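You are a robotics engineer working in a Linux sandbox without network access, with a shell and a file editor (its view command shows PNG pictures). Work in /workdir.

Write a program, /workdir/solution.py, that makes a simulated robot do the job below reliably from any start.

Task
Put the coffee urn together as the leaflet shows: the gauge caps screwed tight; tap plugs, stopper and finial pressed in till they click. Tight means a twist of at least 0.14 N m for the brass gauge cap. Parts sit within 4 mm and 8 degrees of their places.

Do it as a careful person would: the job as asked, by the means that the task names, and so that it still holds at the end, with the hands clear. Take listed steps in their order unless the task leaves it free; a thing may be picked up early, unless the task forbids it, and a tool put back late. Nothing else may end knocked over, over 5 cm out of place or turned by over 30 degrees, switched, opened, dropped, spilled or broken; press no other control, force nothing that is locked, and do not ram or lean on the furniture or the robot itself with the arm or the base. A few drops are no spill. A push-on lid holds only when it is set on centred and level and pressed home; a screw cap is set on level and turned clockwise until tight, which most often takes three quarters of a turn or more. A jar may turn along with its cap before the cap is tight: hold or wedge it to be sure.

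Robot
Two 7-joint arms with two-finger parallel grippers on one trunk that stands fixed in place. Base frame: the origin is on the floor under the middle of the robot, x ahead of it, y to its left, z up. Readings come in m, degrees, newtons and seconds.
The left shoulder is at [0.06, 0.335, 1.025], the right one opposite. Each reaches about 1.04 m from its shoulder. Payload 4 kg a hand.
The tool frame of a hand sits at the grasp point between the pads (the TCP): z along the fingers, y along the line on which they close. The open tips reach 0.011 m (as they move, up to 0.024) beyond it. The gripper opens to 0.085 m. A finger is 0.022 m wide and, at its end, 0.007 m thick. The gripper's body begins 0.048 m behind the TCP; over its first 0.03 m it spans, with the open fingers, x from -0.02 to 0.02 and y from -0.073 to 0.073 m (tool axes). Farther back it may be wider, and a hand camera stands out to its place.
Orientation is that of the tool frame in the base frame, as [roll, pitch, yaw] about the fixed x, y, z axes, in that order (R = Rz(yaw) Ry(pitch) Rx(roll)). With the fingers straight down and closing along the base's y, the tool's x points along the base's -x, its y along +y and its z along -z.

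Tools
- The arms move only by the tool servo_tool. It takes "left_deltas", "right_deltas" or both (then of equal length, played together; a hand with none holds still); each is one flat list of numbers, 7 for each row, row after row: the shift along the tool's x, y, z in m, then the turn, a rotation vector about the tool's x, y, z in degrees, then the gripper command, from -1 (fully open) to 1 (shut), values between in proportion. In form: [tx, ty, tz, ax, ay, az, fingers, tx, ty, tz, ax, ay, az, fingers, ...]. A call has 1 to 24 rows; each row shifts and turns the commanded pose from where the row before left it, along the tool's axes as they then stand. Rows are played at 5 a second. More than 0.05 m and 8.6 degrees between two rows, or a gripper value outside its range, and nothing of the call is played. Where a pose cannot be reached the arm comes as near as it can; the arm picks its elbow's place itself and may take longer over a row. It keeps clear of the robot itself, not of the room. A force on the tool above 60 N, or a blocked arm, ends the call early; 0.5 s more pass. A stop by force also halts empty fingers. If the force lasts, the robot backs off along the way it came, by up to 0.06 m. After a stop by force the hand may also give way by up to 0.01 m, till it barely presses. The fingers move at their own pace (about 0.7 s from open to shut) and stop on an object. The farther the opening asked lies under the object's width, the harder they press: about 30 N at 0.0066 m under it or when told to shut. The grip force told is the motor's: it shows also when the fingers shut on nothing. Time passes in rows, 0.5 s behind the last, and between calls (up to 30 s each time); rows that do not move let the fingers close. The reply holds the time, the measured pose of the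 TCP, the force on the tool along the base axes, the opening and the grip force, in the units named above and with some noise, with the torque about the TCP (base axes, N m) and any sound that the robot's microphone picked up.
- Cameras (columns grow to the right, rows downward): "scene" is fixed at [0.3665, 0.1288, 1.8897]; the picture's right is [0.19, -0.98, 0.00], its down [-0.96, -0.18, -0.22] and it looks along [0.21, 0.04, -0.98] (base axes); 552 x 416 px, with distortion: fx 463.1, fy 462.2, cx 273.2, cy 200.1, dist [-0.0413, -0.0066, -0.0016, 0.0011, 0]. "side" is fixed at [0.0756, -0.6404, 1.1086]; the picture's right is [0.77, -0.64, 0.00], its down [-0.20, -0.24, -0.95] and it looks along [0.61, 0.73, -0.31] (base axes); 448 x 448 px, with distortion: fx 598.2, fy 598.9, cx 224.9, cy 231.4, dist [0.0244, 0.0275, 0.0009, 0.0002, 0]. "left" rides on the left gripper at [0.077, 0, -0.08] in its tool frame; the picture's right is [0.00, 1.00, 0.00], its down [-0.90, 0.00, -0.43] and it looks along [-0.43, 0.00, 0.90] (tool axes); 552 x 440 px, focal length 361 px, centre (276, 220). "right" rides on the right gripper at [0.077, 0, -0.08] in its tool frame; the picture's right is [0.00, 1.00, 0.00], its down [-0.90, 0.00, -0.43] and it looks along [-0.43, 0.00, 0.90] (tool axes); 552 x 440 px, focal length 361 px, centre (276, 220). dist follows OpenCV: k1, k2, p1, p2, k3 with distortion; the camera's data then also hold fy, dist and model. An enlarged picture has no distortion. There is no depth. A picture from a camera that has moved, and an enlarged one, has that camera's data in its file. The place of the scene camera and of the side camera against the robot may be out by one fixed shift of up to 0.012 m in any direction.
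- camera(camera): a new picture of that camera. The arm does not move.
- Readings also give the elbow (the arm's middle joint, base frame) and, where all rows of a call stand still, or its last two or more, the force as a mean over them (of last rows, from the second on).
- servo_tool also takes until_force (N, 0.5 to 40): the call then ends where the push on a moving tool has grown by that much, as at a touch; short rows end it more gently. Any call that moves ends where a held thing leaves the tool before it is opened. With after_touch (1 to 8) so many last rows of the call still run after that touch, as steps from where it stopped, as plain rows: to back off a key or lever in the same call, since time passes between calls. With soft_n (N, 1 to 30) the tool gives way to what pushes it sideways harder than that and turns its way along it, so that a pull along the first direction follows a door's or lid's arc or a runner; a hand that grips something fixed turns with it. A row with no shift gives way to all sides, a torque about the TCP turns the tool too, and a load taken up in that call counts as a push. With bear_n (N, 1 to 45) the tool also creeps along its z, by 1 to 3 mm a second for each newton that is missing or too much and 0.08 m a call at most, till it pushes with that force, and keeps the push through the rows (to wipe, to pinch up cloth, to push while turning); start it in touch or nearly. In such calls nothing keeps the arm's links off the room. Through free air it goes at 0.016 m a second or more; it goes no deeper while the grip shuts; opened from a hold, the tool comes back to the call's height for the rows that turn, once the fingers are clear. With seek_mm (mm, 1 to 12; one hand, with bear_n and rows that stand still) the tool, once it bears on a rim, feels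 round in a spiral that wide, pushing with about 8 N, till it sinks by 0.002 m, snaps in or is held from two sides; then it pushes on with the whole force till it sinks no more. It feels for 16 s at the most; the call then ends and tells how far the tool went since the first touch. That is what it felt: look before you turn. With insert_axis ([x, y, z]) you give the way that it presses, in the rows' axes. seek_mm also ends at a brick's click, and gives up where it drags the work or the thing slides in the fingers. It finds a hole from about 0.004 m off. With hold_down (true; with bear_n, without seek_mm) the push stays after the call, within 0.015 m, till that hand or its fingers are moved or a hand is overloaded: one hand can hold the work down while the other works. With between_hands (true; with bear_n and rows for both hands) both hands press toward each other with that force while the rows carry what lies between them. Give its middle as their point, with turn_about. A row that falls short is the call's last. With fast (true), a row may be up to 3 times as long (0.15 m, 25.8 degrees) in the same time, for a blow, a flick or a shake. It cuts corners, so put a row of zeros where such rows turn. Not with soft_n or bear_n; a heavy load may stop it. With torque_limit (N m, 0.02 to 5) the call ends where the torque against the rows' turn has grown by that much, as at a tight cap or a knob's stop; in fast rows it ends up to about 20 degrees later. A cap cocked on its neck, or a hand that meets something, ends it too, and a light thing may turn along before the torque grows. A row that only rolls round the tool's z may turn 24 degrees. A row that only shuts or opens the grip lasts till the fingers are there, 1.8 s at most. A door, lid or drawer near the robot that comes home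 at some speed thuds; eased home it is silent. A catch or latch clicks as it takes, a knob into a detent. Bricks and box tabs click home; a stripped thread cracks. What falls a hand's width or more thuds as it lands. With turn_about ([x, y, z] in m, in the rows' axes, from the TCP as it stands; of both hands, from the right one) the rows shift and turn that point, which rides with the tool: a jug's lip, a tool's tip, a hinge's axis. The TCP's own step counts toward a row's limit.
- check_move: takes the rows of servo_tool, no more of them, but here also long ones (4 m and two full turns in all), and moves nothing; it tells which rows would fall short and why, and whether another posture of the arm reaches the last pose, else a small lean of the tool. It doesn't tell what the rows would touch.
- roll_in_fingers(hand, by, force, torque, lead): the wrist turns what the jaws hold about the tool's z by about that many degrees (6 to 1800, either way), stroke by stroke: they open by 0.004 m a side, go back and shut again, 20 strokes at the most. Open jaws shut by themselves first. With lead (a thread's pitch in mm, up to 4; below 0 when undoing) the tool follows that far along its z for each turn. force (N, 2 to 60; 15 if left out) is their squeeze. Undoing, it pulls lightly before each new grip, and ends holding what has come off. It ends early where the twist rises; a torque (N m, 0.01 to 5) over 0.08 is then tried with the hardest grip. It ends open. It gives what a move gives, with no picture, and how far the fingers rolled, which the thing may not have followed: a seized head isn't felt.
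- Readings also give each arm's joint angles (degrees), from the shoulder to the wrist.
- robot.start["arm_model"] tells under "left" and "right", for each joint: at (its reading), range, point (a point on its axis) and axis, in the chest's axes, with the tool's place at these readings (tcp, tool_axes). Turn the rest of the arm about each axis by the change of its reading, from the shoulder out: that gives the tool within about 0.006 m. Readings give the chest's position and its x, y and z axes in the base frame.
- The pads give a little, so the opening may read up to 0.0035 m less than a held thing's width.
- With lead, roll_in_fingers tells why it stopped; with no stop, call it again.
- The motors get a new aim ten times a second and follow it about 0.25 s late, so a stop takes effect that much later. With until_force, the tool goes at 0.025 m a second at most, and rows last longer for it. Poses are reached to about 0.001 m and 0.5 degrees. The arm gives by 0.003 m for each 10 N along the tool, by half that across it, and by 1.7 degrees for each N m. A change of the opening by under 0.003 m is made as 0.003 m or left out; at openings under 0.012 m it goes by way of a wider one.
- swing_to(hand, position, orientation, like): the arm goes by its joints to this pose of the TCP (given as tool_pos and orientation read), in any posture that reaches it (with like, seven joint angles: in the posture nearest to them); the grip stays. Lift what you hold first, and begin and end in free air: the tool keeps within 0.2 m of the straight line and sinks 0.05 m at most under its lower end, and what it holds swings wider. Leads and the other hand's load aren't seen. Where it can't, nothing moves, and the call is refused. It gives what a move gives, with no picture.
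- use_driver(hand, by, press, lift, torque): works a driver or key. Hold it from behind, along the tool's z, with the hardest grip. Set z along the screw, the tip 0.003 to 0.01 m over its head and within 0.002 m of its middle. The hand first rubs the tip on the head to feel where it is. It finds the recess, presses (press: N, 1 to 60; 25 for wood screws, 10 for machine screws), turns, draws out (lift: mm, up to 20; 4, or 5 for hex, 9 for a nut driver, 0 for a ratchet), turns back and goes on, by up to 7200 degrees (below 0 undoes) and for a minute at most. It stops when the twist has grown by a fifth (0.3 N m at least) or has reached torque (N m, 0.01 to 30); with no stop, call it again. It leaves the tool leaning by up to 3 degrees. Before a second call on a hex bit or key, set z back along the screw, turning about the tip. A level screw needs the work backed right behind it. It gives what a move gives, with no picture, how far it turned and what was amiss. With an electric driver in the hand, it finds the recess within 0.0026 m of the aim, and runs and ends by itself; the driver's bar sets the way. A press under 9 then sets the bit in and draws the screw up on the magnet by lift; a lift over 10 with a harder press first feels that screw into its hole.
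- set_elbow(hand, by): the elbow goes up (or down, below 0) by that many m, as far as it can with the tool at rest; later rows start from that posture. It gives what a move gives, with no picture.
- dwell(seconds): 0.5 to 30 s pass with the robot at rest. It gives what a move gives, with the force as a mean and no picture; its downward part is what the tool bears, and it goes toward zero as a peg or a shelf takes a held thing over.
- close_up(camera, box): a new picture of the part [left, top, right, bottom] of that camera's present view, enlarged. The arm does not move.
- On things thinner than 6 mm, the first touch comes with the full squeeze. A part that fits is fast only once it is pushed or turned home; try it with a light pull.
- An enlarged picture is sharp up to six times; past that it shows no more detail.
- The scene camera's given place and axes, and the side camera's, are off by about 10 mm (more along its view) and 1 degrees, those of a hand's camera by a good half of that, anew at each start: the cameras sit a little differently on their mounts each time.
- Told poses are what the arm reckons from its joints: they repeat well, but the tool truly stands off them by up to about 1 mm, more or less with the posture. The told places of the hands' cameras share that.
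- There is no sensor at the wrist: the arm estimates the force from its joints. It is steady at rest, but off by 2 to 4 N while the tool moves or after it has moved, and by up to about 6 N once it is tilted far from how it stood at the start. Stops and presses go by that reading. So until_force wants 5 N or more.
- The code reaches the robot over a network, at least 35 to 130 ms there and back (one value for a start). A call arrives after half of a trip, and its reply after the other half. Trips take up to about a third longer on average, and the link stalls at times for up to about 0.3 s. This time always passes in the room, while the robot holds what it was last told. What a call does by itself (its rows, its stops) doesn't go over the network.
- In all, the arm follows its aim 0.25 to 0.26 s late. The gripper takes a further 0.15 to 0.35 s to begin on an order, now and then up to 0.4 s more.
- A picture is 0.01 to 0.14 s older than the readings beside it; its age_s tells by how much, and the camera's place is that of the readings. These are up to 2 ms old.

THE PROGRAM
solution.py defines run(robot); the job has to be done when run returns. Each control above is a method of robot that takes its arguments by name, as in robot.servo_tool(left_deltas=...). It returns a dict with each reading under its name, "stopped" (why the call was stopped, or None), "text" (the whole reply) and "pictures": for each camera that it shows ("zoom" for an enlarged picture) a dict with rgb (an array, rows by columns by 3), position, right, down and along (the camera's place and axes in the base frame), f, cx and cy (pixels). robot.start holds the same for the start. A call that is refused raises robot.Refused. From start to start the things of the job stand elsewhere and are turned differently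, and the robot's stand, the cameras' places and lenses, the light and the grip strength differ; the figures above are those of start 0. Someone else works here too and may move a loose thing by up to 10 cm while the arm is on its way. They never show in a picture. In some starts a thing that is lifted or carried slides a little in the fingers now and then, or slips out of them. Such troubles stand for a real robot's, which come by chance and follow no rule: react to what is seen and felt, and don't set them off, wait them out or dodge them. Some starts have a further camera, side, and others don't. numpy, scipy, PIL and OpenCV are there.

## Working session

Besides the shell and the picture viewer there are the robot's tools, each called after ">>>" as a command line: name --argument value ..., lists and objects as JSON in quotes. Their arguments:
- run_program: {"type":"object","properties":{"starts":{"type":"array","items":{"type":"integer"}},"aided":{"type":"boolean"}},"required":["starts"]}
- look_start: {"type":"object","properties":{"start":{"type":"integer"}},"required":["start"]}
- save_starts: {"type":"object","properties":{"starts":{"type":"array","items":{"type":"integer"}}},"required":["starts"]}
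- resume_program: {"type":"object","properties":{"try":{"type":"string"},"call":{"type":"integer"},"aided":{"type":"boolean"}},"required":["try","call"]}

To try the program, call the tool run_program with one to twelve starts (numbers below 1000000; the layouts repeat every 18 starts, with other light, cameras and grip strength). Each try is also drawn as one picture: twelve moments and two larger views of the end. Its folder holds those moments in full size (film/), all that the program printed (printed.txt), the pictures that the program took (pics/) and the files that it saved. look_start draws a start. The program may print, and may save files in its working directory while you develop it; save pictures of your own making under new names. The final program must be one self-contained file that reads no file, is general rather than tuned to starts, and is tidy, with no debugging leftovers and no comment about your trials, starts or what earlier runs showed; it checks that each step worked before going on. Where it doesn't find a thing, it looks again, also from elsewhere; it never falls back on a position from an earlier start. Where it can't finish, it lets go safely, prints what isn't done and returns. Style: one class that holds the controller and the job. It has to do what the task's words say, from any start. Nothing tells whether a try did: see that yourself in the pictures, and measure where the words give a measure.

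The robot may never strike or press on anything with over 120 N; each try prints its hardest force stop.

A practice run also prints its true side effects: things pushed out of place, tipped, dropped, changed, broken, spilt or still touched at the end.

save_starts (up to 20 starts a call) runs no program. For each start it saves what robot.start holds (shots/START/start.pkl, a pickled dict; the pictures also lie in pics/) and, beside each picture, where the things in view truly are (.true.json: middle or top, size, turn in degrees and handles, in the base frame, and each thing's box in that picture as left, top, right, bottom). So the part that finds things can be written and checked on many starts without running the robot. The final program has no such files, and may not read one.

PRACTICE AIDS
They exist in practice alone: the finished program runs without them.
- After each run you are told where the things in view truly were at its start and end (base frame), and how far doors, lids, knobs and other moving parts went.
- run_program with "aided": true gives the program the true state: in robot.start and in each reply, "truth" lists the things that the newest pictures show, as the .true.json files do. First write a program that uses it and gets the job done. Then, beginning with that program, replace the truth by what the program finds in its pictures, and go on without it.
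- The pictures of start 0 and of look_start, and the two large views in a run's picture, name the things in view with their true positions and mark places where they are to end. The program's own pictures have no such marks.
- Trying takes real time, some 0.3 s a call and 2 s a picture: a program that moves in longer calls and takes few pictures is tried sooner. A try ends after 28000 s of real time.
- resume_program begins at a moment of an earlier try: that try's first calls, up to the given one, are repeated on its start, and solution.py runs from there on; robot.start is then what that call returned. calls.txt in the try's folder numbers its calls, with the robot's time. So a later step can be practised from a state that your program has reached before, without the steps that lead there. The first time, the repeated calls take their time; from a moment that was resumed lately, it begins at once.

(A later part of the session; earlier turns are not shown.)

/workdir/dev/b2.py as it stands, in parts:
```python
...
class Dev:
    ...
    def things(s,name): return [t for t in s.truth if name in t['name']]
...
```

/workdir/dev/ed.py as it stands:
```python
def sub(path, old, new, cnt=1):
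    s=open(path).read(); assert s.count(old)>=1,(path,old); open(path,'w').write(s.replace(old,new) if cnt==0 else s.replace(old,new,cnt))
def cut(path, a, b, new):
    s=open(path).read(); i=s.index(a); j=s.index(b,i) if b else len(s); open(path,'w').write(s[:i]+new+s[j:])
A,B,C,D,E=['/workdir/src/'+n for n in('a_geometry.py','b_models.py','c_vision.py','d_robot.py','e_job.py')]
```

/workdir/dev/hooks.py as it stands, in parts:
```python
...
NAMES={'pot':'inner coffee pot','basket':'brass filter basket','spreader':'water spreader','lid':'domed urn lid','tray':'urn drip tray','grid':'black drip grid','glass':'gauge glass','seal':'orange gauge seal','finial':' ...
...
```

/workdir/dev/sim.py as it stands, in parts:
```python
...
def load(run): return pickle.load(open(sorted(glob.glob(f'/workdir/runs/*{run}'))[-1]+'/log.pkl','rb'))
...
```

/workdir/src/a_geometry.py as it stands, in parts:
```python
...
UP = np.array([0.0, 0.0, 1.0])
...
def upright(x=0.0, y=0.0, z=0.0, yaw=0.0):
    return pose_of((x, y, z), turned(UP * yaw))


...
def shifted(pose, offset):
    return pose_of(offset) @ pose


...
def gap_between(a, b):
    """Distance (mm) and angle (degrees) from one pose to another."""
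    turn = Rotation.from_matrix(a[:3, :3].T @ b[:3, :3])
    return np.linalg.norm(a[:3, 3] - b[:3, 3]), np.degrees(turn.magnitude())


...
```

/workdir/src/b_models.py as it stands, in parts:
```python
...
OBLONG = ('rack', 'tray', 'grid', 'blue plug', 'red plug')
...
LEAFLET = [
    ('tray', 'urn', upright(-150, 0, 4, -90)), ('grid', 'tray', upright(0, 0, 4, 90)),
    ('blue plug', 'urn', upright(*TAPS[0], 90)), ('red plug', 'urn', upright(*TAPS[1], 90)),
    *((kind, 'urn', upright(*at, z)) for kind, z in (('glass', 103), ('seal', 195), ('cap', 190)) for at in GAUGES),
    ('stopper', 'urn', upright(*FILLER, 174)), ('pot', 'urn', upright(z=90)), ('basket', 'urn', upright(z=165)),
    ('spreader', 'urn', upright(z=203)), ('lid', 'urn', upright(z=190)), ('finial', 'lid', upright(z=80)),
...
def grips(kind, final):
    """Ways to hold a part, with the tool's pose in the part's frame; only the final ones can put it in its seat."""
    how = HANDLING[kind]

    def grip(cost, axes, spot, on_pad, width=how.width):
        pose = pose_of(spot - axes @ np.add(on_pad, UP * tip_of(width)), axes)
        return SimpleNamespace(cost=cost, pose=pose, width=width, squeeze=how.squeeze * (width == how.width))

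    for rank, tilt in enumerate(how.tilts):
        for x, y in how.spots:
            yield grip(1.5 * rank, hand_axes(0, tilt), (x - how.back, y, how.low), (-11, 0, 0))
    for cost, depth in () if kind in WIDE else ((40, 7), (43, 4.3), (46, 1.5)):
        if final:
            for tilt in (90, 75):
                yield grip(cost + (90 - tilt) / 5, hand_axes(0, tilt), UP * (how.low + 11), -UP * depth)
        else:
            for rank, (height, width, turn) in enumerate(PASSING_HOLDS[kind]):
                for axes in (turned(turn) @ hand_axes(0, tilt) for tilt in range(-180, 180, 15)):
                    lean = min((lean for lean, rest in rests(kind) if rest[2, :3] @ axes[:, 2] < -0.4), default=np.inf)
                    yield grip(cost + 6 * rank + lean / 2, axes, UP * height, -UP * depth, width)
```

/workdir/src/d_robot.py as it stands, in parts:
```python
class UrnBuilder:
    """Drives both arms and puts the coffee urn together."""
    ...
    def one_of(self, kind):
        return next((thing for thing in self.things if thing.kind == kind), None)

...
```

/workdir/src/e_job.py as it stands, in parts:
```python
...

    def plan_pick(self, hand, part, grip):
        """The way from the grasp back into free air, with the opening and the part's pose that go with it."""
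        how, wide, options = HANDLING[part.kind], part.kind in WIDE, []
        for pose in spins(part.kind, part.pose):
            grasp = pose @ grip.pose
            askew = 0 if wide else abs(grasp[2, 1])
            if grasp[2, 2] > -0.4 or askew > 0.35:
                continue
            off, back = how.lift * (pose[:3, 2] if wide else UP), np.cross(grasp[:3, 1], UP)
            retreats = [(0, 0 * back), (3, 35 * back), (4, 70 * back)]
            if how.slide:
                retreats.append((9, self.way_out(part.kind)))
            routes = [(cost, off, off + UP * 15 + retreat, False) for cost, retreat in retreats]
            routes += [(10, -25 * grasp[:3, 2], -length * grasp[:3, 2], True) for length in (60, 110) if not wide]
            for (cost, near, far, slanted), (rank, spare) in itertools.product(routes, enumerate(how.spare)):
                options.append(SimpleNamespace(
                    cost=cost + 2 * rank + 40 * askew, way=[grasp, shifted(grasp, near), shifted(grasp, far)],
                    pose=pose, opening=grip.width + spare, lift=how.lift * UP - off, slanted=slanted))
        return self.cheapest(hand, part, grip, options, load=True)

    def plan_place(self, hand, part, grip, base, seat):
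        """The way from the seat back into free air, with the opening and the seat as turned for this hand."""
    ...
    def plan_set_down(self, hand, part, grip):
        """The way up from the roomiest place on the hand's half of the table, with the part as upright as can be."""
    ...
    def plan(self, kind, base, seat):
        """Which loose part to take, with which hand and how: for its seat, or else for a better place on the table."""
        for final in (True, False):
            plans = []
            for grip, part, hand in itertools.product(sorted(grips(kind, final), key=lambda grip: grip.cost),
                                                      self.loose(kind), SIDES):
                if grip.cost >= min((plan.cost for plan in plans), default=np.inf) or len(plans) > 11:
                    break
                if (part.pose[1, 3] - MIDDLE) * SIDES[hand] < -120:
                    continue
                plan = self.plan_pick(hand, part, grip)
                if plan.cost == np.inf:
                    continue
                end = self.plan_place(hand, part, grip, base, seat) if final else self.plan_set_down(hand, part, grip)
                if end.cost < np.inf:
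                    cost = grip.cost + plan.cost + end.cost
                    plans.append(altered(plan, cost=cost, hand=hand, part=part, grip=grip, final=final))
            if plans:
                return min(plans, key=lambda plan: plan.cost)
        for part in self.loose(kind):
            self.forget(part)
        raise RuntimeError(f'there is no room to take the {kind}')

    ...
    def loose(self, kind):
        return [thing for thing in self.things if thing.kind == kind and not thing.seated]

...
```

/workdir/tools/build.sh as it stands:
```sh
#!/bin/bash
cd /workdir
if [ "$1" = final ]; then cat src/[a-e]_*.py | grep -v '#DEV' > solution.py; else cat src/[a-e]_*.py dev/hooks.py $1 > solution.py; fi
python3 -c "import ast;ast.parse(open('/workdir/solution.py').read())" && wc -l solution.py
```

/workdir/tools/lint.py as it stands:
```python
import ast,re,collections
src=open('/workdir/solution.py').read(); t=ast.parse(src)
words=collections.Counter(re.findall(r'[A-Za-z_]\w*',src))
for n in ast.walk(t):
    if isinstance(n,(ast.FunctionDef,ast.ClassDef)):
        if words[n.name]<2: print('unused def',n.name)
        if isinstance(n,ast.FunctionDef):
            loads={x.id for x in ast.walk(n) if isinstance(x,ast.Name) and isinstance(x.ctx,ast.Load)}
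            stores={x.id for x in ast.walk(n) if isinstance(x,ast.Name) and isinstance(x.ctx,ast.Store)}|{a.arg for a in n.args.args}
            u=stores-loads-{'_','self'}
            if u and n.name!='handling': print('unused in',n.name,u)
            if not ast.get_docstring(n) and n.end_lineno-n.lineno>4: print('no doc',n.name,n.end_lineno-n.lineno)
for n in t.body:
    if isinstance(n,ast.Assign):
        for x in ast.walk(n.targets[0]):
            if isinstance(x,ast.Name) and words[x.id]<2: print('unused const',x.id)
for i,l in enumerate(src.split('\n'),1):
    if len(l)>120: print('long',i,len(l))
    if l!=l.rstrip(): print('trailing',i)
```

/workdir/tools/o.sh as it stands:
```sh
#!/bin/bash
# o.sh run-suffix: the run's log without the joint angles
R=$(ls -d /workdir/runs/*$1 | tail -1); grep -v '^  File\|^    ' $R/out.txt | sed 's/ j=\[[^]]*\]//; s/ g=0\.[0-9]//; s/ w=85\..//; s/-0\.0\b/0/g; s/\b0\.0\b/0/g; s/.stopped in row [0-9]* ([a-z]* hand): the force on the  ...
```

```bash
cd /workdir; for r in 058_start142 059_start147 058_start140 059_start148; do echo $r; tools/o.sh $r | awk '/pick spreader/{p=1} /place/{if(p)exit} p' | head -14| cut -c1-220; done; grep -B8 -A1 'did not get round' <(tools/o.sh 059_start147) | cut -c1-200; grep -c 'left the tool' runs/05[2-9]*/out.txt | tr '\n' ' '; for f in runs/04[0-9]*/out.txt runs/05*/out.txt; do grep 'slipped out' $f | sed "s|Trying again: the||; s|has slipped.*||" | tr '\n' ' ' | sed "s|.*|$f &\n|"; done | cut -c1-150
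```

```text
058_start142
   pick spreader left 7.70 31 15.00 160.00
#497 t=874 l [543.8 477.1 794.9] e[0.3 0.2 -0.4][0.2 -0.1 -0.1] F[-1.6 1.6 -0.9] w=31.2  p157
   before [-0.9 -0.9 0.3] 0.53 
#499 t=876 l [542.5 476.3 780.8] e[-0.1 0.3 0.2][0.2 -0.1 -0.1] F[-0.1 1.3 -2.8] w=31.2 
#500 t=878 l [542.3 476.3 755.6] e[-0.3 0.3 0][-0.3 0.3 -0.1] F[0.2 1.0 0] w=31.2 
#501 t=879 l [542.3 476.2 755.5]  F[0.1 0.8 -0.3] w=17.6 g=39.2 
#502 t=881 l [543.0 475.9 795.6] e[0.4 -0.1 0][-0.2 -0.2 -0.1] F[-0.3 3.3 -2.8] w=0 g=27.8 ['stopped in row 7 (left hand): the held thing left the tool; the commanded pose is now the measured one']
#503 t=882 l [543.0 475.9 795.7] e[0.4 -0.1 0.1][-0.2 -0.2 -0.1] F[-0.3 3.2 -2.8] w=0 g=28.4  p158
Trying again: the spreader has slipped out of the fingers.
#506 t=885 l [570.8 380.2 1108.7] e[0.3 -1.5 -0.6][0.3 0 0.1] F[-2.5 2.2 -3.3]  p159 p160
   lead spreader [791.5 2.5 732.5] 0.39  p161
   lead spreader [552.1 471.1 740.3] 0.48  p162
   lead spreader [675.7 186.6 740.3] 0.18 
#512 t=888 l [721.9 366.8 1081.4] e[0.1 0.1 -0.8][-0.3 0 0.1] F[-1.5 2.9 -3.3]  p163 p164
059_start147
   pick spreader left 7.71 31 15.00 160.00
#465 t=840 l [550.8 453.2 797.7] e[-0.1 0.5 0.3][0 0 -0.2] F[3.9 0.4 2.4] w=30.8  p136
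   before [0.4 -3.0 -0.7] 0.58 
#467 t=841 l [551.4 450.5 782.0] e[0.1 0.8 0.3][0 0 0.2] F[3.5 0.6 -0.1] w=30.8 
#468 t=843 l [550.8 448.4 756.5] e[-0.5 -1.3 -0.2][0 0 -0.2] F[0.5 1.5 1.8] w=30.8 
#469 t=845 l [550.8 448.4 756.5]  F[0.5 1.5 1.8] w=17.5 g=36.5 
#470 t=847 l [552.1 450.3 796.9] e[0.8 0.6 0.2][0 0 0.3] F[2.1 0.6 -0.6] w=0 g=30.1 ['stopped in row 7 (left hand): the held thing left the tool; the commanded pose is now the measured one']
#471 t=848 l [551.0 450.1 796.9] e[-0.3 0.4 0.2][0 0 0.3] F[2.9 1.1 -0.2] w=0 g=30.0  p137
Trying again: the spreader has slipped out of the fingers.
#474 t=851 l [575.7 388.2 1110.7] e[0 -1.3 -0.3][0.1 0.1 -0.3] F[3.2 1.8 0.6]  p138 p139
   lead spreader [782.5 7.0 734.5] 0.25  p140
   lead spreader [552.1 448.2 742.3] 0.53  p141
   lead spreader [681.4 189.5 742.3] 0.15 
#480 t=854 l [727.2 375.5 1083.5] e[0.1 1.0 0][-0.3 -0.2 0.1] F[2.2 1.0 0.4]  p142 p143
058_start140
   pick spreader left 7.70 31 15.00 160.00
#442 t=772 l [546.4 442.5 796.5] e[-0.5 0.3 0.4][0 0.2 0] F[-1.3 -1.6 -0.7] w=31.6  p127
   before [-0.6 -0.5 0] 0.62 
#444 t=774 l [546.0 441.4 781.4] e[-0.3 -0.2 0.2][0 0.2 0] F[-0.3 -1.4 -0.4] w=31.6 
#445 t=775 l [547.2 441.9 755.3] e[0.9 0.3 -0.9][0.2 -0.1 0.1] F[-0.9 -0.8 0] w=31.6 
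#446 t=777 l [547.2 441.9 755.4]  F[-0.9 -0.8 0] w=18.1 g=36.1 
#447 t=778 l [545.6 441.3 797.1] e[-0.7 -0.3 0.9][-0.4 -0.1 0.1] F[-1.4 -0.1 -1.2] w=18.1 g=35.6  p128
   grip 0.63 
059_start148
   pick spreader left 7.71 31 15.00 160.00
#482 t=827 l [561.8 496.1 794.8] e[0.5 -0.1 -0.4][0 0 0] F[-2.5 -0.8 -0.1] w=30.7  p139
   before [-1.0 0.1 0.4] 0.35 
#484 t=828 l [559.9 496.0 781.0] e[-0.4 -0.3 0.4][0.1 0 -0.1] F[-1.6 0.1 2.2] w=30.7 
#485 t=830 l [560.5 496.2 755.0] e[0.2 -0.1 -0.6][0.1 0 -0.1] F[-1.1 0.1 1.1] w=30.7 
#486 t=832 l [560.4 496.1 755.0]  F[-1.2 0.3 1.4] w=18.2 g=38.8 
#487 t=834 l [560.5 496.2 796.1] e[0.2 -0.1 0.5][0 -0.1 -0.1] F[-0.6 -0.3 -1.1] w=18.2 g=38.9  p140
   grip 0.55 
   pick seal right 10.02 31.70 30.00 158.00
#261 t=392 r [517.8 -79.9 789.3] e[-0.7 0.3 0][-0.1 0 0] F[0.8 -0.9 1.5] w=31.6  p84
   before [0 -0.8 -0.1] 0.82 
#263 t=393 r [518.1 -81.1 774.3] e[-0.3 -0.2 0.1][-0.1 0 0] F[1.0 -1.7 1.0] w=31.6 
#264 t=395 r [518.7 -80.9 749.3] e[0.3 0 0.1][0.3 0.2 -0.2] F[0.3 -0.9 1.0] w=31.6 
#265 t=396 r [518.7 -80.9 749.4]  F[0.1 -1.0 0.9] w=12.4 
#266 t=398 r [518.7 -80.9 749.4]  F[0.3 -0.9 0.7] w=31.6 
#267 t=399 r [518.7 -81.2 788.6] e[0.3 -0.3 -0.6][-0.1 0 -0.1] F[-1.2 0.3 1.0] w=31.6 
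Trying again: the fingers did not get round the seal.
#269 t=402 r [574.6 -160.0 1095.2] e[0.3 1.2 0.2][0 -0.1 0.3] F[-0.3 1.7 0.3]  p85 p86
runs/053_start123/out.txt:1 runs/053_start124/out.txt:0 runs/053_start125/out.txt:0 runs/055_start123/out.txt:0 runs/055_start125/out.txt:1 runs/055_start127/out.txt:0 runs/055_start128/out.txt:0 runs/056_start129/out.txt:0 runs/056_start130/out.txt:0 runs/056_start131/out.txt:0 runs/056_start132/out.txt:0 runs/056_start133/out.txt:0 runs/057_start129/out.txt:0 runs/057_start134/out.txt:0 runs/057_start135/out.txt:4 runs/057_start136/out.txt:2 runs/057_start137/out.txt:0 runs/058_start138/out.txt:0 runs/058_start139/out.txt:0 runs/058_start140/out.txt:2 runs/058_start141/out.txt:1 runs/058_start142/out.txt:2 runs/059_start143/out.txt:0 runs/059_start144/out.txt:0 runs/059_start145/out.txt:0 runs/059_start146/out.txt:0 runs/059_start147/out.txt:1 runs/059_start148/out.txt:0 runs/045_start11/out.txt cap: the cap  
runs/045_start13/out.txt seal: the seal  basket: the basket  
runs/048_start15/out.txt  tray   grid   blue plug   red plug   glass   seal   cap   stopper   pot   basket   spreader   lid   finial  
runs/048_start16/out.txt  tray   grid   blue plug   red plug   glass   seal   cap   stopper   pot   basket   spreader   lid   finial  
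runs/049_start114/out.txt  seal  
runs/050_start116/out.txt  tray   grid   blue plug   red plug   glass   glass   seal   cap   stopper  
runs/050_start117/out.txt  tray   grid   blue plug   red plug   glass   glass   seal   cap   stopper   pot   basket   spreader   lid   finial  
runs/050_start118/out.txt  tray   grid   grid   blue plug   red plug   glass   glass   seal   cap   stopper   pot   basket   spreader   lid   finial  
runs/053_start123/out.txt  glass  
runs/057_start135/out.txt  cap  
runs/057_start136/out.txt  cap  
runs/058_start140/out.txt  spreader  
runs/058_start142/out.txt  spreader   lid  
runs/059_start147/out.txt  spreader  
```

```bash
cd /workdir; python3 - <<'E'
exec(open('/workdir/dev/ed.py').read())
sub(E,'''    def plan_pick(self, hand, part, grip):
        """The way from the grasp back into free air, with the opening and the part's pose that go with it."""
''','''    def plan_pick(self, hand, part, grip, home=None):
        """The way from the grasp into free air, with the opening and the part's pose that go with it.

        An oblong part is taken so that it needs little turning to get the tool to its home pose.
        """
''')
sub(E,'''            off, back = how.lift''','''            turn = gap_between(grasp, home)[1] if home is not None and part.kind in OBLONG else 0
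            off, back = how.lift''')
sub(E,'''                    cost=cost + 2 * rank + 40 * askew, way=[grasp, shifted(grasp, near), shifted(grasp, far)],
                    pose=pose, opening=grip.width + spare, lift=how.lift * UP - off, slanted=slanted))
''','''                    cost=cost + 2 * rank + 40 * askew + turn / 25, pose=pose, opening=grip.width + spare,
                    way=[grasp, shifted(grasp, near), shifted(grasp, far)], lift=how.lift * UP - off, slanted=slanted))
''')
sub(E,'''                plan = self.plan_pick(hand, part, grip)
                if plan.cost == np.inf:
                    continue
                end = self.plan_place(hand, part, grip, base, seat) if final else self.plan_set_down(hand, part, grip)
                if end.cost < np.inf:
                    cost = grip.cost + plan.cost + end.cost
                    plans.append(''','''                if final:
                    end = self.plan_place(hand, part, grip, base, seat)
                    plan = self.plan_pick(hand, part, grip, end.way[0]) if end.cost < np.inf else end
                else:
                    plan = self.plan_pick(hand, part, grip)
                    end = self.plan_set_down(hand, part, grip) if plan.cost < np.inf else plan
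                cost = grip.cost + plan.cost + end.cost
                if cost < np.inf:
                    plans.append(''')
E
cat > dev/n6.py <<'E'
"""Plans for the oblong parts in all layouts: hand, cost, heading at pick and at the seat."""
exec(open('/workdir/dev/sim.py').read())
import json
for n in range(18):
    T={}
    for f in glob.glob(f'/workdir/shots/{n}/pics/*.true.json'):
        d=json.load(open(f)); 
        for t in (d if isinstance(d,list) else d['things']): T[t['name']]=t
    out=[]
    for kind in ('tray','grid'):
        s=UrnBuilder.__new__(UrnBuilder); s.table=720; s.held=None; s.awkward=[]; s.last_seen={}; s.fallen=set()
        s.things=[SimpleNamespace(kind='urn',seated=True,pose=upright(717,110,720))]
        step=[i for i,(k,_,_) in enumerate(LEAFLET) if k==kind][-1]
        for k,b,se in LEAFLET[:step]: s.things.append(SimpleNamespace(kind=k,seated=True,pose=s.one_of(b).pose@se))
        for k in ('tray','grid','pot','basket','spreader')[step:]:
            if NAMES[k] in T: c=T[NAMES[k]]['centre']; s.things.append(SimpleNamespace(kind=k,seated=False,pose=upright(1000*c[0],1000*c[1],720,T[NAMES[k]]['yaw']+90*(k=='grid'))))
        if not s.loose(kind): out.append('unseen'); continue
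        base=s.one_of(LEAFLET[step][1]); pl=s.plan(kind,base,LEAFLET[step][2]); end=s.plan_place(pl.hand,pl.part,pl.grip,base,LEAFLET[step][2])
        out.append(f'{kind} {pl.hand} {pl.cost:.1f} turn {gap_between(pl.way[0],end.way[0])[1]:.0f} open {pl.opening}')
    print(n,out)
E
python3 dev/n6.py; tools/build.sh final; python3 tools/lint.py | grep long; tools/build.sh
```

```text
0 ['tray left 10.4 turn 9 open 23', 'grid left 13.5 turn 0 open 24']
1 ['tray left 12.5 turn 10 open 23', 'grid left 14.2 turn 1 open 24']
2 ['tray left 10.7 turn 2 open 23', 'grid left 13.6 turn 1 open 24']
3 ['tray left 11.1 turn 3 open 23', 'grid left 13.9 turn 0 open 24']
4 ['tray left 10.2 turn 8 open 23', 'grid left 13.9 turn 4 open 24']
5 ['tray left 11.0 turn 3 open 23', 'grid left 13.3 turn 4 open 24']
6 ['tray left 11.6 turn 1 open 23', 'grid left 13.9 turn 4 open 24']
7 ['tray left 11.8 turn 6 open 23', 'grid left 13.4 turn 0 open 24']
8 ['tray left 10.4 turn 5 open 23', 'grid left 13.3 turn 11 open 24']
9 ['tray left 10.5 turn 2 open 23', 'grid left 14.4 turn 25 open 24']
10 ['tray left 10.7 turn 0 open 23', 'grid left 13.7 turn 6 open 24']
11 ['tray left 10.1 turn 11 open 23', 'grid left 13.3 turn 0 open 24']
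12 ['tray left 10.7 turn 0 open 23', 'grid left 14.1 turn 2 open 24']
13 ['tray left 12.1 turn 4 open 23', 'grid left 15.1 turn 0 open 24']
14 ['tray left 9.9 turn 7 open 23', 'grid left 14.4 turn 0 open 24']
15 ['tray left 10.5 turn 1 open 23', 'grid left 15.2 turn 5 open 24']
16 ['tray left 11.6 turn 2 open 23', 'grid left 13.2 turn 7 open 24']
17 ['tray left 11.1 turn 2 open 23', 'grid left 14.1 turn 0 open 24']
1840 solution.py
1918 solution.py
```

>>> run_program --starts '[149,150,151,152,153,154,163]'

```text
start 149: the program ran to its end; ended at 883 s after 517 calls; force stops 0; side effects: none; picture: runs/060_start149/film.png
truly, at the start (base frame, m): inner coffee pot middle [0.769, 0.302, 0.78], turned -85.0 degrees; brass filter basket middle [0.716, 0.489, 0.75], turned -117.0 degrees; water spreader middle [0.564, 0.444, 0.733], turned -74.0 degrees; domed urn lid middle [0.869, -0.16, 0.765], turned -66.0 degrees; urn drip tray middle [0.541, 0.278, 0.73], turned -93.0 degrees; black drip grid middle [0.649, 0.281, 0.734], turned -86.0 degrees; gauge glass middle [0.64, -0.14, 0.777], turned -99.0 degrees; orange gauge seal middle [0.563, -0.053, 0.724], turned -104.0 degrees; gauge glass middle [0.632, -0.186, 0.777], turned -99.0 degrees; orange gauge seal middle [0.541, -0.136, 0.724], turned -74.0 degrees; brass finial middle [0.736, -0.083, 0.738], turned -107.0 degrees; brass gauge cap middle [0.645, -0.064, 0.734], turned -58.0 degrees; blue tap plug middle [0.624, -0.235, 0.748], turned -99.0 degrees; brass gauge cap middle [0.545, -0.201, 0.734], turned -94.0 degrees; red tap plug middle [0.615, -0.291, 0.748], turned -99.0 degrees; black filler stopper middle [0.556, -0.317, 0.734], turned -105.0 degrees
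truly, at the end (base frame, m): inner coffee pot middle [0.716, 0.111, 0.87], turned -101.0 degrees; brass filter basket middle [0.717, 0.108, 0.915], turned -147.0 degrees; water spreader middle [0.717, 0.11, 0.936], turned -103.0 degrees; domed urn lid middle [0.717, 0.109, 0.955], turned -43.0 degrees; urn drip tray middle [0.566, 0.109, 0.734], turned -90.0 degrees; black drip grid middle [0.567, 0.109, 0.742], turned -90.0 degrees; gauge glass middle [0.622, 0.149, 0.875], turned -75.0 degrees; orange gauge seal middle [0.622, 0.149, 0.919], turned -105.0 degrees; gauge glass middle [0.623, 0.069, 0.875], turned -90.0 degrees; orange gauge seal middle [0.623, 0.07, 0.919], turned -75.0 degrees; brass finial middle [0.717, 0.109, 1.009], turned -92.0 degrees; brass gauge cap middle [0.623, 0.069, 0.92], turned -58.0 degrees; blue tap plug middle [0.566, 0.149, 0.831], turned -90.0 degrees; brass gauge cap middle [0.622, 0.149, 0.92], turned -63.0 degrees; red tap plug middle [0.567, 0.069, 0.831], turned -90.0 degrees; black filler stopper middle [0.717, 0.011, 0.908], turned -75.0 degrees
The coffee urn is put together.
spent {'servo_tool': (284, 225), 'swing_to': (13, 14), 'check_move': (66, 13), 'camera': (127, 53), 'close_up': (23, 14), 'roll_in_fingers': (4, 102)} 637 cpu 95

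start 150: the program ran to its end; ended at 1153 s after 554 calls; force stops 0; side effects: none; picture: runs/060_start150/film.png
truly, at the start (base frame, m): inner coffee pot middle [0.763, 0.29, 0.78], turned -84.0 degrees; brass filter basket middle [0.767, 0.482, 0.75], turned -89.0 degrees; water spreader middle [0.569, 0.508, 0.733], turned -118.0 degrees; domed urn lid middle [0.859, -0.139, 0.765], turned -94.0 degrees; urn drip tray middle [0.542, 0.329, 0.73], turned -91.0 degrees; black drip grid middle [0.642, 0.287, 0.734], turned -86.0 degrees; gauge glass middle [0.621, -0.125, 0.777], turned -84.0 degrees; orange gauge seal middle [0.552, -0.045, 0.724], turned -95.0 degrees; gauge glass middle [0.625, -0.172, 0.777], turned -84.0 degrees; orange gauge seal middle [0.516, -0.041, 0.724], turned -92.0 degrees; brass finial middle [0.619, -0.045, 0.738], turned -61.0 degrees; brass gauge cap middle [0.509, -0.095, 0.734], turned -92.0 degrees; blue tap plug middle [0.63, -0.222, 0.748], turned -84.0 degrees; brass gauge cap middle [0.561, -0.214, 0.734], turned -92.0 degrees; red tap plug middle [0.636, -0.278, 0.748], turned -84.0 degrees; black filler stopper middle [0.565, -0.311, 0.734], turned -89.0 degrees
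truly, at the end (base frame, m): inner coffee pot middle [0.763, 0.29, 0.78], turned -84.0 degrees; brass filter basket middle [0.767, 0.482, 0.75], turned -89.0 degrees; water spreader middle [0.569, 0.508, 0.733], turned -118.0 degrees; domed urn lid middle [0.859, -0.139, 0.765], turned -94.0 degrees; urn drip tray middle [0.566, 0.11, 0.734], turned -90.0 degrees; black drip grid middle [0.567, 0.11, 0.742], turned -90.0 degrees; gauge glass middle [0.623, 0.149, 0.876], turned -60.0 degrees; orange gauge seal middle [0.623, 0.15, 0.919], turned -106.0 degrees; gauge glass middle [0.624, 0.069, 0.875], turned -75.0 degrees; orange gauge seal middle [0.527, -0.113, 0.729], turned -80.0 degrees; brass finial middle [0.619, -0.045, 0.738], turned -61.0 degrees; brass gauge cap middle [0.509, -0.095, 0.734], turned -92.0 degrees; blue tap plug middle [0.567, 0.15, 0.831], turned -90.0 degrees; brass gauge cap middle [0.561, -0.214, 0.734], turned -92.0 degrees; red tap plug middle [0.567, 0.07, 0.831], turned -91.0 degrees; black filler stopper middle [0.565, -0.311, 0.734], turned -89.0 degrees
Trying again: there is no room to take the seal.
Trying again: there is no room to take the seal.
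Trying again: there is no room to take the seal.
Trying again: there is no room to take the seal.
Trying again: there is no room to take the seal.
Trying again: there is no room to take the seal.
Trying again: the seal is not where it was.
Trying again: there is no room to take the seal.
Trying again: there is no room to take the seal.
Trying again: there is no room to take the seal.
Stopped: there is no room to take the seal. Not done: seal, cap, cap, stopper, pot, basket, spreader, lid, finial.
spent {'servo_tool': (205, 152), 'swing_to': (8, 10), 'check_move': (98, 114), 'camera': (127, 52), 'close_up': (116, 45)} 1358 cpu 829

start 151: the program ran to its end; ended at 934 s after 521 calls; force stops 0; side effects: none; picture: runs/060_start151/film.png
truly, at the start (base frame, m): inner coffee pot middle [0.769, 0.314, 0.78], turned -92.0 degrees; brass filter basket middle [0.717, 0.501, 0.75], turned -75.0 degrees; water spreader middle [0.555, 0.46, 0.733], turned -81.0 degrees; domed urn lid middle [0.848, -0.194, 0.765], turned -63.0 degrees; urn drip tray middle [0.554, 0.287, 0.73], turned -96.0 degrees; black drip grid middle [0.649, 0.285, 0.734], turned -90.0 degrees; gauge glass middle [0.609, -0.112, 0.777], turned -78.0 degrees; orange gauge seal middle [0.528, -0.037, 0.724], turned -118.0 degrees; gauge glass middle [0.619, -0.158, 0.777], turned -78.0 degrees; orange gauge seal middle [0.575, -0.05, 0.724], turned -90.0 degrees; brass finial middle [0.75, -0.043, 0.738], turned -70.0 degrees; brass gauge cap middle [0.538, -0.138, 0.734], turned -89.0 degrees; blue tap plug middle [0.63, -0.207, 0.748], turned -78.0 degrees; brass gauge cap middle [0.545, -0.183, 0.734], turned -82.0 degrees; red tap plug middle [0.642, -0.261, 0.748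], turned -78.0 degrees; black filler stopper middle [0.531, -0.257, 0.734], turned -73.0 degrees
truly, at the end (base frame, m): inner coffee pot middle [0.716, 0.111, 0.87], turned -108.0 degrees; brass filter basket middle [0.717, 0.109, 0.915], turned -104.0 degrees; water spreader middle [0.716, 0.11, 0.936], turned -111.0 degrees; domed urn lid middle [0.718, 0.11, 0.955], turned -48.0 degrees; urn drip tray middle [0.566, 0.11, 0.734], turned -90.0 degrees; black drip grid middle [0.567, 0.11, 0.742], turned -90.0 degrees; gauge glass middle [0.623, 0.07, 0.875], turned -75.0 degrees; orange gauge seal middle [0.623, 0.15, 0.919], turned -136.0 degrees; gauge glass middle [0.623, 0.15, 0.875], turned -46.0 degrees; orange gauge seal middle [0.623, 0.07, 0.919], turned -75.0 degrees; brass finial middle [0.718, 0.11, 1.009], turned -84.0 degrees; brass gauge cap middle [0.623, 0.15, 0.92], turned -120.0 degrees; blue tap plug middle [0.567, 0.15, 0.831], turned -90.0 degrees; brass gauge cap middle [0.623, 0.07, 0.92], turned -68.0 degrees; red tap plug middle [0.567, 0.07, 0.831], turned -91.0 degrees; black filler stopper middle [0.717, 0.011, 0.908], turned 32.0 degrees
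The coffee urn is put together.
spent {'servo_tool': (290, 223), 'swing_to': (13, 16), 'check_move': (67, 15), 'camera': (128, 57), 'close_up': (19, 12), 'roll_in_fingers': (4, 99)} 647 cpu 96

start 152: the program ran to its end; ended at 881 s after 508 calls; force stops 0; side effects: none; picture: runs/060_start152/film.png
truly, at the start (base frame, m): inner coffee pot middle [0.823, 0.293, 0.78], turned -86.0 degrees; brass filter basket middle [0.755, 0.476, 0.75], turned -88.0 degrees; water spreader middle [0.562, 0.452, 0.733], turned -114.0 degrees; domed urn lid middle [0.835, -0.16, 0.765], turned -78.0 degrees; urn drip tray middle [0.546, 0.305, 0.73], turned -85.0 degrees; black drip grid middle [0.693, 0.281, 0.734], turned -101.0 degrees; gauge glass middle [0.626, -0.119, 0.777], turned -87.0 degrees; orange gauge seal middle [0.51, -0.063, 0.724], turned -103.0 degrees; gauge glass middle [0.629, -0.166, 0.777], turned -87.0 degrees; orange gauge seal middle [0.596, -0.05, 0.724], turned -78.0 degrees; brass finial middle [0.726, -0.046, 0.738], turned -88.0 degrees; brass gauge cap middle [0.673, -0.045, 0.734], turned -116.0 degrees; blue tap plug middle [0.631, -0.216, 0.748], turned -87.0 degrees; brass gauge cap middle [0.534, -0.138, 0.734], turned -62.0 degrees; red tap plug middle [0.635, -0.272, 0.748], turned -87.0 degrees; black filler stopper middle [0.519, -0.238, 0.734], turned -110.0 degrees
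truly, at the end (base frame, m): inner coffee pot middle [0.717, 0.111, 0.87], turned -103.0 degrees; brass filter basket middle [0.717, 0.11, 0.915], turned -118.0 degrees; water spreader middle [0.717, 0.11, 0.936], turned -145.0 degrees; domed urn lid middle [0.717, 0.111, 0.955], turned -68.0 degrees; urn drip tray middle [0.566, 0.109, 0.734], turned -90.0 degrees; black drip grid middle [0.566, 0.108, 0.742], turned -90.0 degrees; gauge glass middle [0.623, 0.07, 0.875], turned -75.0 degrees; orange gauge seal middle [0.622, 0.15, 0.919], turned -106.0 degrees; gauge glass middle [0.622, 0.15, 0.875], turned -60.0 degrees; orange gauge seal middle [0.623, 0.07, 0.919], turned -73.0 degrees; brass finial middle [0.717, 0.111, 1.009], turned -88.0 degrees; brass gauge cap middle [0.623, 0.07, 0.92], turned -71.0 degrees; blue tap plug middle [0.567, 0.15, 0.831], turned -90.0 degrees; brass gauge cap middle [0.623, 0.15, 0.92], turned -47.0 degrees; red tap plug middle [0.567, 0.07, 0.831], turned -90.0 degrees; black filler stopper middle [0.717, 0.011, 0.908], turned -95.0 degrees
The coffee urn is put together.
spent {'servo_tool': (283, 216), 'swing_to': (13, 13), 'check_move': (65, 14), 'camera': (126, 56), 'close_up': (17, 10), 'roll_in_fingers': (4, 112)} 642 cpu 94

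start 153: the program ran to its end; ended at 1080 s after 511 calls; force stops 0; side effects: urn tray on the floor; picture: runs/060_start153/film.png
truly, at the start (base frame, m): inner coffee pot middle [0.892, 0.181, 0.78], turned -109.0 degrees; brass filter basket middle [0.739, 0.495, 0.75], turned -88.0 degrees; water spreader middle [0.598, 0.432, 0.733], turned -101.0 degrees; domed urn lid middle [0.754, -0.252, 0.765], turned -92.0 degrees; urn drip tray middle [0.549, 0.292, 0.73], turned -88.0 degrees; black drip grid middle [0.722, 0.32, 0.734], turned -65.0 degrees; gauge glass middle [0.621, -0.101, 0.777], turned -93.0 degrees; orange gauge seal middle [0.552, -0.04, 0.724], turned -90.0 degrees; gauge glass middle [0.618, -0.147, 0.777], turned -93.0 degrees; orange gauge seal middle [0.653, -0.045, 0.724], turned -109.0 degrees; brass finial middle [0.833, -0.039, 0.738], turned -72.0 degrees; brass gauge cap middle [0.598, -0.04, 0.734], turned -74.0 degrees; blue tap plug middle [0.615, -0.197, 0.748], turned -93.0 degrees; brass gauge cap middle [0.533, -0.178, 0.734], turned -64.0 degrees; red tap plug middle [0.612, -0.253, 0.748], turned -93.0 degrees; black filler stopper middle [0.571, -0.315, 0.734], turned -85.0 degrees
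truly, at the end (base frame, m): inner coffee pot middle [0.892, 0.181, 0.78], turned -109.0 degrees; brass filter basket middle [0.739, 0.495, 0.75], turned -88.0 degrees; water spreader middle [0.598, 0.432, 0.733], turned -101.0 degrees; domed urn lid middle [0.754, -0.252, 0.765], turned -92.0 degrees; urn drip tray middle [0.386, 0.484, 0.01], turned 82.0 degrees; black drip grid middle [0.71, 0.311, 0.734], turned -65.0 degrees; gauge glass middle [0.621, -0.101, 0.777], turned -93.0 degrees; orange gauge seal middle [0.552, -0.04, 0.724], turned -90.0 degrees; gauge glass middle [0.618, -0.147, 0.777], turned -93.0 degrees; orange gauge seal middle [0.653, -0.045, 0.724], turned -109.0 degrees; brass finial middle [0.833, -0.039, 0.738], turned -72.0 degrees; brass gauge cap middle [0.598, -0.04, 0.734], turned -74.0 degrees; blue tap plug middle [0.615, -0.197, 0.748], turned -93.0 degrees; brass gauge cap middle [0.533, -0.178, 0.734], turned -64.0 degrees; red tap plug middle [0.612, -0.253, 0.748], turned -93.0 degrees; black filler stopper middle [0.571, -0.315, 0.734], turned -85.0 degrees
Trying again: the fingers did not get round the tray.
Trying again: the fingers did not get round the tray.
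Trying again: the fingers did not get round the tray.
Trying again: there is no room to take the tray.
Trying again: the fingers did not get round the tray.
Trying again: there is no room to take the tray.
Trying again: the fingers did not get round the tray.
Trying again: there is no room to take the tray.
Trying again: the fingers did not get round the tray.
Trying again: there is no room to take the tray.
Stopped: the fingers did not get round the tray. Not done: tray, grid, blue plug, red plug, glass, glass, seal, seal, cap, cap, stopper, pot, basket, spreader, lid, finial.
spent {'servo_tool': (161, 99), 'swing_to': (7, 6), 'check_move': (92, 51), 'camera': (93, 38), 'close_up': (158, 135)} 1160 cpu 658

start 154: the program ran to its end; ended at 951 s after 532 calls; force stops 0; side effects: none; picture: runs/060_start154/film.png
truly, at the start (base frame, m): inner coffee pot middle [0.772, 0.288, 0.78], turned -89.0 degrees; brass filter basket middle [0.717, 0.455, 0.75], turned -104.0 degrees; water spreader middle [0.571, 0.436, 0.733], turned -111.0 degrees; domed urn lid middle [0.875, -0.152, 0.765], turned -76.0 degrees; urn drip tray middle [0.549, 0.293, 0.73], turned -90.0 degrees; black drip grid middle [0.645, 0.294, 0.734], turned -84.0 degrees; gauge glass middle [0.611, -0.095, 0.777], turned -77.0 degrees; orange gauge seal middle [0.567, -0.032, 0.724], turned -79.0 degrees; gauge glass middle [0.621, -0.141, 0.777], turned -77.0 degrees; orange gauge seal middle [0.635, -0.031, 0.724], turned -83.0 degrees; brass finial middle [0.705, -0.051, 0.738], turned -66.0 degrees; brass gauge cap middle [0.515, -0.166, 0.734], turned -85.0 degrees; blue tap plug middle [0.632, -0.19, 0.748], turned -77.0 degrees; brass gauge cap middle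 [0.521, -0.234, 0.734], turned -92.0 degrees; red tap plug middle [0.644, -0.244, 0.748], turned -77.0 degrees; black filler stopper middle [0.673, -0.309, 0.734], turned -116.0 degrees
truly, at the end (base frame, m): inner coffee pot middle [0.717, 0.109, 0.87], turned -105.0 degrees; brass filter basket middle [0.717, 0.11, 0.915], turned -135.0 degrees; water spreader middle [0.717, 0.109, 0.936], turned -141.0 degrees; domed urn lid middle [0.718, 0.11, 0.955], turned -62.0 degrees; urn drip tray middle [0.566, 0.11, 0.734], turned -90.0 degrees; black drip grid middle [0.567, 0.109, 0.742], turned -90.0 degrees; gauge glass middle [0.623, 0.149, 0.875], turned -60.0 degrees; orange gauge seal middle [0.623, 0.15, 0.919], turned -60.0 degrees; gauge glass middle [0.623, 0.069, 0.875], turned -59.0 degrees; orange gauge seal middle [0.623, 0.07, 0.919], turned -75.0 degrees; brass finial middle [0.718, 0.11, 1.009], turned -67.0 degrees; brass gauge cap middle [0.623, 0.15, 0.92], turned -54.0 degrees; blue tap plug middle [0.567, 0.15, 0.831], turned -90.0 degrees; brass gauge cap middle [0.623, 0.07, 0.92], turned -31.0 degrees; red tap plug middle [0.567, 0.07, 0.831], turned -90.0 degrees; black filler stopper middle [0.717, 0.011, 0.908], turned -41.0 degrees
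Trying again: the tray is not where it was.
The coffee urn is put together.
spent {'servo_tool': (292, 223), 'swing_to': (13, 15), 'check_move': (71, 15), 'camera': (133, 56), 'close_up': (19, 13), 'roll_in_fingers': (4, 101)} 659 cpu 111

start 163: the program ran to its end; ended at 894 s after 510 calls; force stops 0; side effects: none; picture: runs/060_start163/film.png
truly, at the start (base frame, m): inner coffee pot middle [0.876, 0.182, 0.78], turned -89.0 degrees; brass filter basket middle [0.776, 0.385, 0.75], turned -89.0 degrees; water spreader middle [0.654, 0.482, 0.733], turned -78.0 degrees; domed urn lid middle [0.763, -0.24, 0.765], turned -94.0 degrees; urn drip tray middle [0.542, 0.284, 0.73], turned -100.0 degrees; black drip grid middle [0.64, 0.293, 0.734], turned -91.0 degrees; gauge glass middle [0.639, -0.094, 0.777], turned -95.0 degrees; orange gauge seal middle [0.621, -0.035, 0.724], turned -85.0 degrees; gauge glass middle [0.635, -0.141, 0.777], turned -95.0 degrees; orange gauge seal middle [0.538, -0.105, 0.724], turned -99.0 degrees; brass finial middle [0.789, -0.045, 0.738], turned -83.0 degrees; brass gauge cap middle [0.548, -0.154, 0.734], turned -95.0 degrees; blue tap plug middle [0.631, -0.191, 0.748], turned -95.0 degrees; brass gauge cap middle [0.511, -0.222, 0.734], turned -93.0 degrees; red tap plug middle [0.626, -0.247, 0.748], turned -95.0 degrees; black filler stopper middle [0.554, -0.304, 0.734], turned -91.0 degrees
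truly, at the end (base frame, m): inner coffee pot middle [0.717, 0.111, 0.87], turned -104.0 degrees; brass filter basket middle [0.716, 0.11, 0.915], turned -104.0 degrees; water spreader middle [0.717, 0.11, 0.936], turned -108.0 degrees; domed urn lid middle [0.717, 0.11, 0.955], turned -77.0 degrees; urn drip tray middle [0.566, 0.111, 0.734], turned -90.0 degrees; black drip grid middle [0.566, 0.111, 0.742], turned -90.0 degrees; gauge glass middle [0.623, 0.15, 0.875], turned -75.0 degrees; orange gauge seal middle [0.623, 0.07, 0.919], turned -136.0 degrees; gauge glass middle [0.623, 0.07, 0.875], turned -90.0 degrees; orange gauge seal middle [0.623, 0.15, 0.919], turned -90.0 degrees; brass finial middle [0.717, 0.11, 1.009], turned -102.0 degrees; brass gauge cap middle [0.623, 0.15, 0.92], turned -63.0 degrees; blue tap plug middle [0.567, 0.15, 0.831], turned -90.0 degrees; brass gauge cap middle [0.623, 0.07, 0.92], turned -47.0 degrees; red tap plug middle [0.567, 0.07, 0.831], turned -89.0 degrees; black filler stopper middle [0.717, 0.011, 0.908], turned -60.0 degrees
The coffee urn is put together.
spent {'servo_tool': (283, 235), 'swing_to': (13, 13), 'check_move': (65, 14), 'camera': (126, 55), 'close_up': (19, 11), 'roll_in_fingers': (4, 109)} 643 cpu 93
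```

```bash
cd /workdir; tools/o.sh 060_start153 | awk '/pick tray/{p=1} p' | grep -v 'lead\|^#.*swing' | head -60 | cut -c1-190
```

```text
   pick tray left 10.52 23 -88.33 180.00
#75 t=118 l [512.0 289.1 792.3] e[-0.6 -0.2 0.6][-0.3 -0.1 -0.1] F[0.8 -0.9 -1.0] w=22.8  p35
   before [1.9 0.2 0.4] 0.67 
#77 t=119 l [514.9 289.5 777.1] e[0.4 0 0][0.2 -0.2 0.4] F[0.5 0.2 -0.6] w=22.8 
#78 t=121 l [514.9 290.0 751.7] e[0.4 0.5 -0.4][0.2 -0.1 -0.1] F[-0.8 -1.0 -1.1] w=22.8 
#79 t=122 l [515.0 290.0 751.8]  F[-0.4 -1.0 -0.7] w=2.8 g=29.8 
#80 t=124 l [514.0 289.2 792.2] e[-0.5 -0.3 0.1][-0.3 0 0] F[0.9 -0.3 -3.8] w=2.8 g=28.4  p36
   grip 0.68 
   place 3.44 -90.00
#83 t=127 l [499.3 230.3 880.0] e[30.3 120.5 112.2][0.1 1.0 1.3] F[0.8 1.0 -1.1] w=0 g=26.8 ['heard: thud','stopped in row 8 (left hand): the held thing left the tool; the commanded pose is 
Trying again: the left hand did not get where it should: stopped in row 8 (left hand): the held thing left the tool; the commanded pose is now the measured one. p37
Trying again: the tray has slipped out of the fingers.
#86 t=131 l [586.9 107.2 1113.3] e[-0.4 -0.3 0.3][-0.1 0 0.2] F[0.1 0.5 -1.4]  p38 p39
#95 t=161 l [568.6 382.7 1103.4] e[1.3 0.2 0.4][0 -0.1 -0.4] F[-1.0 0 -1.8]  p45 p46
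   examined tray [720.0 316.5 737.1] 11.71 (0.41 0.54) True 
#99 t=172 l [588.3 107.5 1112.0] e[1.0 0 -1.0][0 0 0.2] F[-0.3 1.8 -2.0]  p47
#102 t=174 l [589.0 117.3 1021.3] e[-0.4 0.1 -0.3][0.2 0.1 0.1] F[-1.0 0.9 -2.5]  p48
   base urn [-0.4 0.1 0] -0.15 0.69
   pick tray left 21.43 23 -64.44 180.00
   ! lean 11.71 final True w 3 world 11.71
#105 t=179 l [682.4 296.5 791.7] e[1.0 -0.2 0.5][-0.2 0 0] F[0.2 -0.6 -1.4] w=22.4  p49
   before [-1.1 -2.7 0.3] 0.30 
#107 t=181 l [679.7 293.7 776.4] e[-0.7 -0.2 -0.1][0.2 0 -0.1] F[0.5 -0.3 -1.6] w=22.4 
#108 t=182 l [685.2 296.1 752.9] e[0.3 -0.1 0.9][0.2 -0.1 -0.1] F[0.3 -0.1 -0.2] w=22.8 
#109 t=184 l [685.8 296.5 755.3]  F[0.1 0.7 3.9] w=0 g=23.7 
#110 t=185 l [685.5 296.3 754.6]  F[0.6 -0.2 -1.2] w=22.8 
#111 t=187 l [680.3 293.2 789.4] e[-0.1 -0.7 -2.1][0.2 -0.1 0] F[0.3 -0.8 -2.6] w=22.8 
Trying again: the fingers did not get round the tray.
#114 t=194 l [588.2 107.0 1112.9] e[0.9 -0.5 -0.1][-0.2 0.1 0.1] F[-0.2 0.6 -2.9]  p50 p51 p52
#124 t=223 l [567.2 382.9 1104.0] e[-0.1 0.4 1.0][0.3 0 0.1] F[1.0 0.6 -2.0]  p58 p59
   examined tray [714.7 316.4 736.5] 10.06 (0.36 0.52) True 
#128 t=235 l [587.6 106.5 1112.9] e[0.3 -1.0 -0.1][0 0.2 0.1] F[0.7 3.0 -1.9] w=84.8  p60
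#131 t=237 l [589.0 117.5 1022.6] e[0 0.2 1.0][-0.2 -0.2 -0.1] F[0.2 2.9 -2.3]  p61
   base urn [0.6 -0.3 0.2] -0.01 0.69
   pick tray left 30.92 23 -64.52 180.00
   ! lean 10.06 final True w 3 world 10.06
#134 t=242 l [677.4 297.9 791.6] e[0.2 0.9 -0.2][0 0.2 0.1] F[0.6 -0.6 -1.6] w=22.8  p62
   before [-2.8 2.3 -0.5] 0.32 
#136 t=244 l [674.2 298.8 775.6] e[-0.3 -0.4 -0.8][0 0.2 -0.1] F[0.6 -0.3 -0.9] w=22.8 
#137 t=245 l [678.6 301.6 753.3] e[0.3 0.3 1.6][-0.1 -0.3 -0.1] F[-0.3 -0.5 0.9] w=22.8 
#138 t=247 l [679.5 301.4 755.6]  F[0 0.8 3.3] w=0 g=24.1 
#139 t=248 l [679.4 301.4 755.3]  F[0 0.4 -1.5] w=22.8 
#140 t=250 l [673.9 298.5 789.1] e[-0.6 -0.7 -2.3][0 0.2 -0.2] F[0.1 1.0 -2.6] w=22.8 
Trying again: the fingers did not get round the tray.
#142 t=254 l [718.5 368.5 1076.5] e[0.3 1.0 0.2][-0.2 0 0] F[-0.2 0.4 -3.1]  p63 p64
   gone grid 0.00 p65
   confirm grid [715.2 314.1 718.7] 0.95 0.81 ()  p66
#153 t=284 l [478.3 356.3 1056.6] e[0.1 -1.2 0.3][0.1 0.2 0] F[0.9 0.4 -1.8]  p72 p73
   examined tray [581.3 170.5 791.6] 24.65 (0.47 0.07) False 
#157 t=295 l [588.1 107.8 1112.5] e[0.8 0.3 -0.5][0.3 0.1 0.1] F[-0.4 0.5 -2.4]  p74 p75
   examined tray [712.3 312.1 729.6] 0.00 (0.50 0.42) True 
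Trying again: there is no room to take the tray.
#161 t=306 l [717.9 367.6 1075.1] e[-0.3 0.1 -1.2][-0.2 -0.3 -0.1] F[-0.5 0 -3.0]  p76 p77
#170 t=330 l [478.1 356.6 1056.8] e[-0.1 -0.9 0.5][0 0.2 0.2] F[-0.3 1.0 -2.4]  p83 p84
   examined tray [577.3 170.1 800.6] 21.07 (0.51 0.05) False 
#174 t=340 l [586.7 107.1 1113.3] e[-0.6 -0.4 0.3][-0.1 -0.2 0.1] F[-0.8 1.1 -2.9]  p85 p86
   examined tray [715.4 313.8 733.9] 3.16 (0.48 0.29) True 
#178 t=350 l [587.8 107.7 1113.2] e[0.5 0.2 0.2][-0.1 0.2 -0.3] F[-0.3 0.8 -2.5]  p87
#181 t=352 l [588.7 117.1 1022.1] e[-0.7 -0.2 0.2][0.1 -0.1 0.2] F[0.3 1.3 -2.5]  p88
   base urn [-0.2 -0.2 -0.4] -0.10 0.68
```

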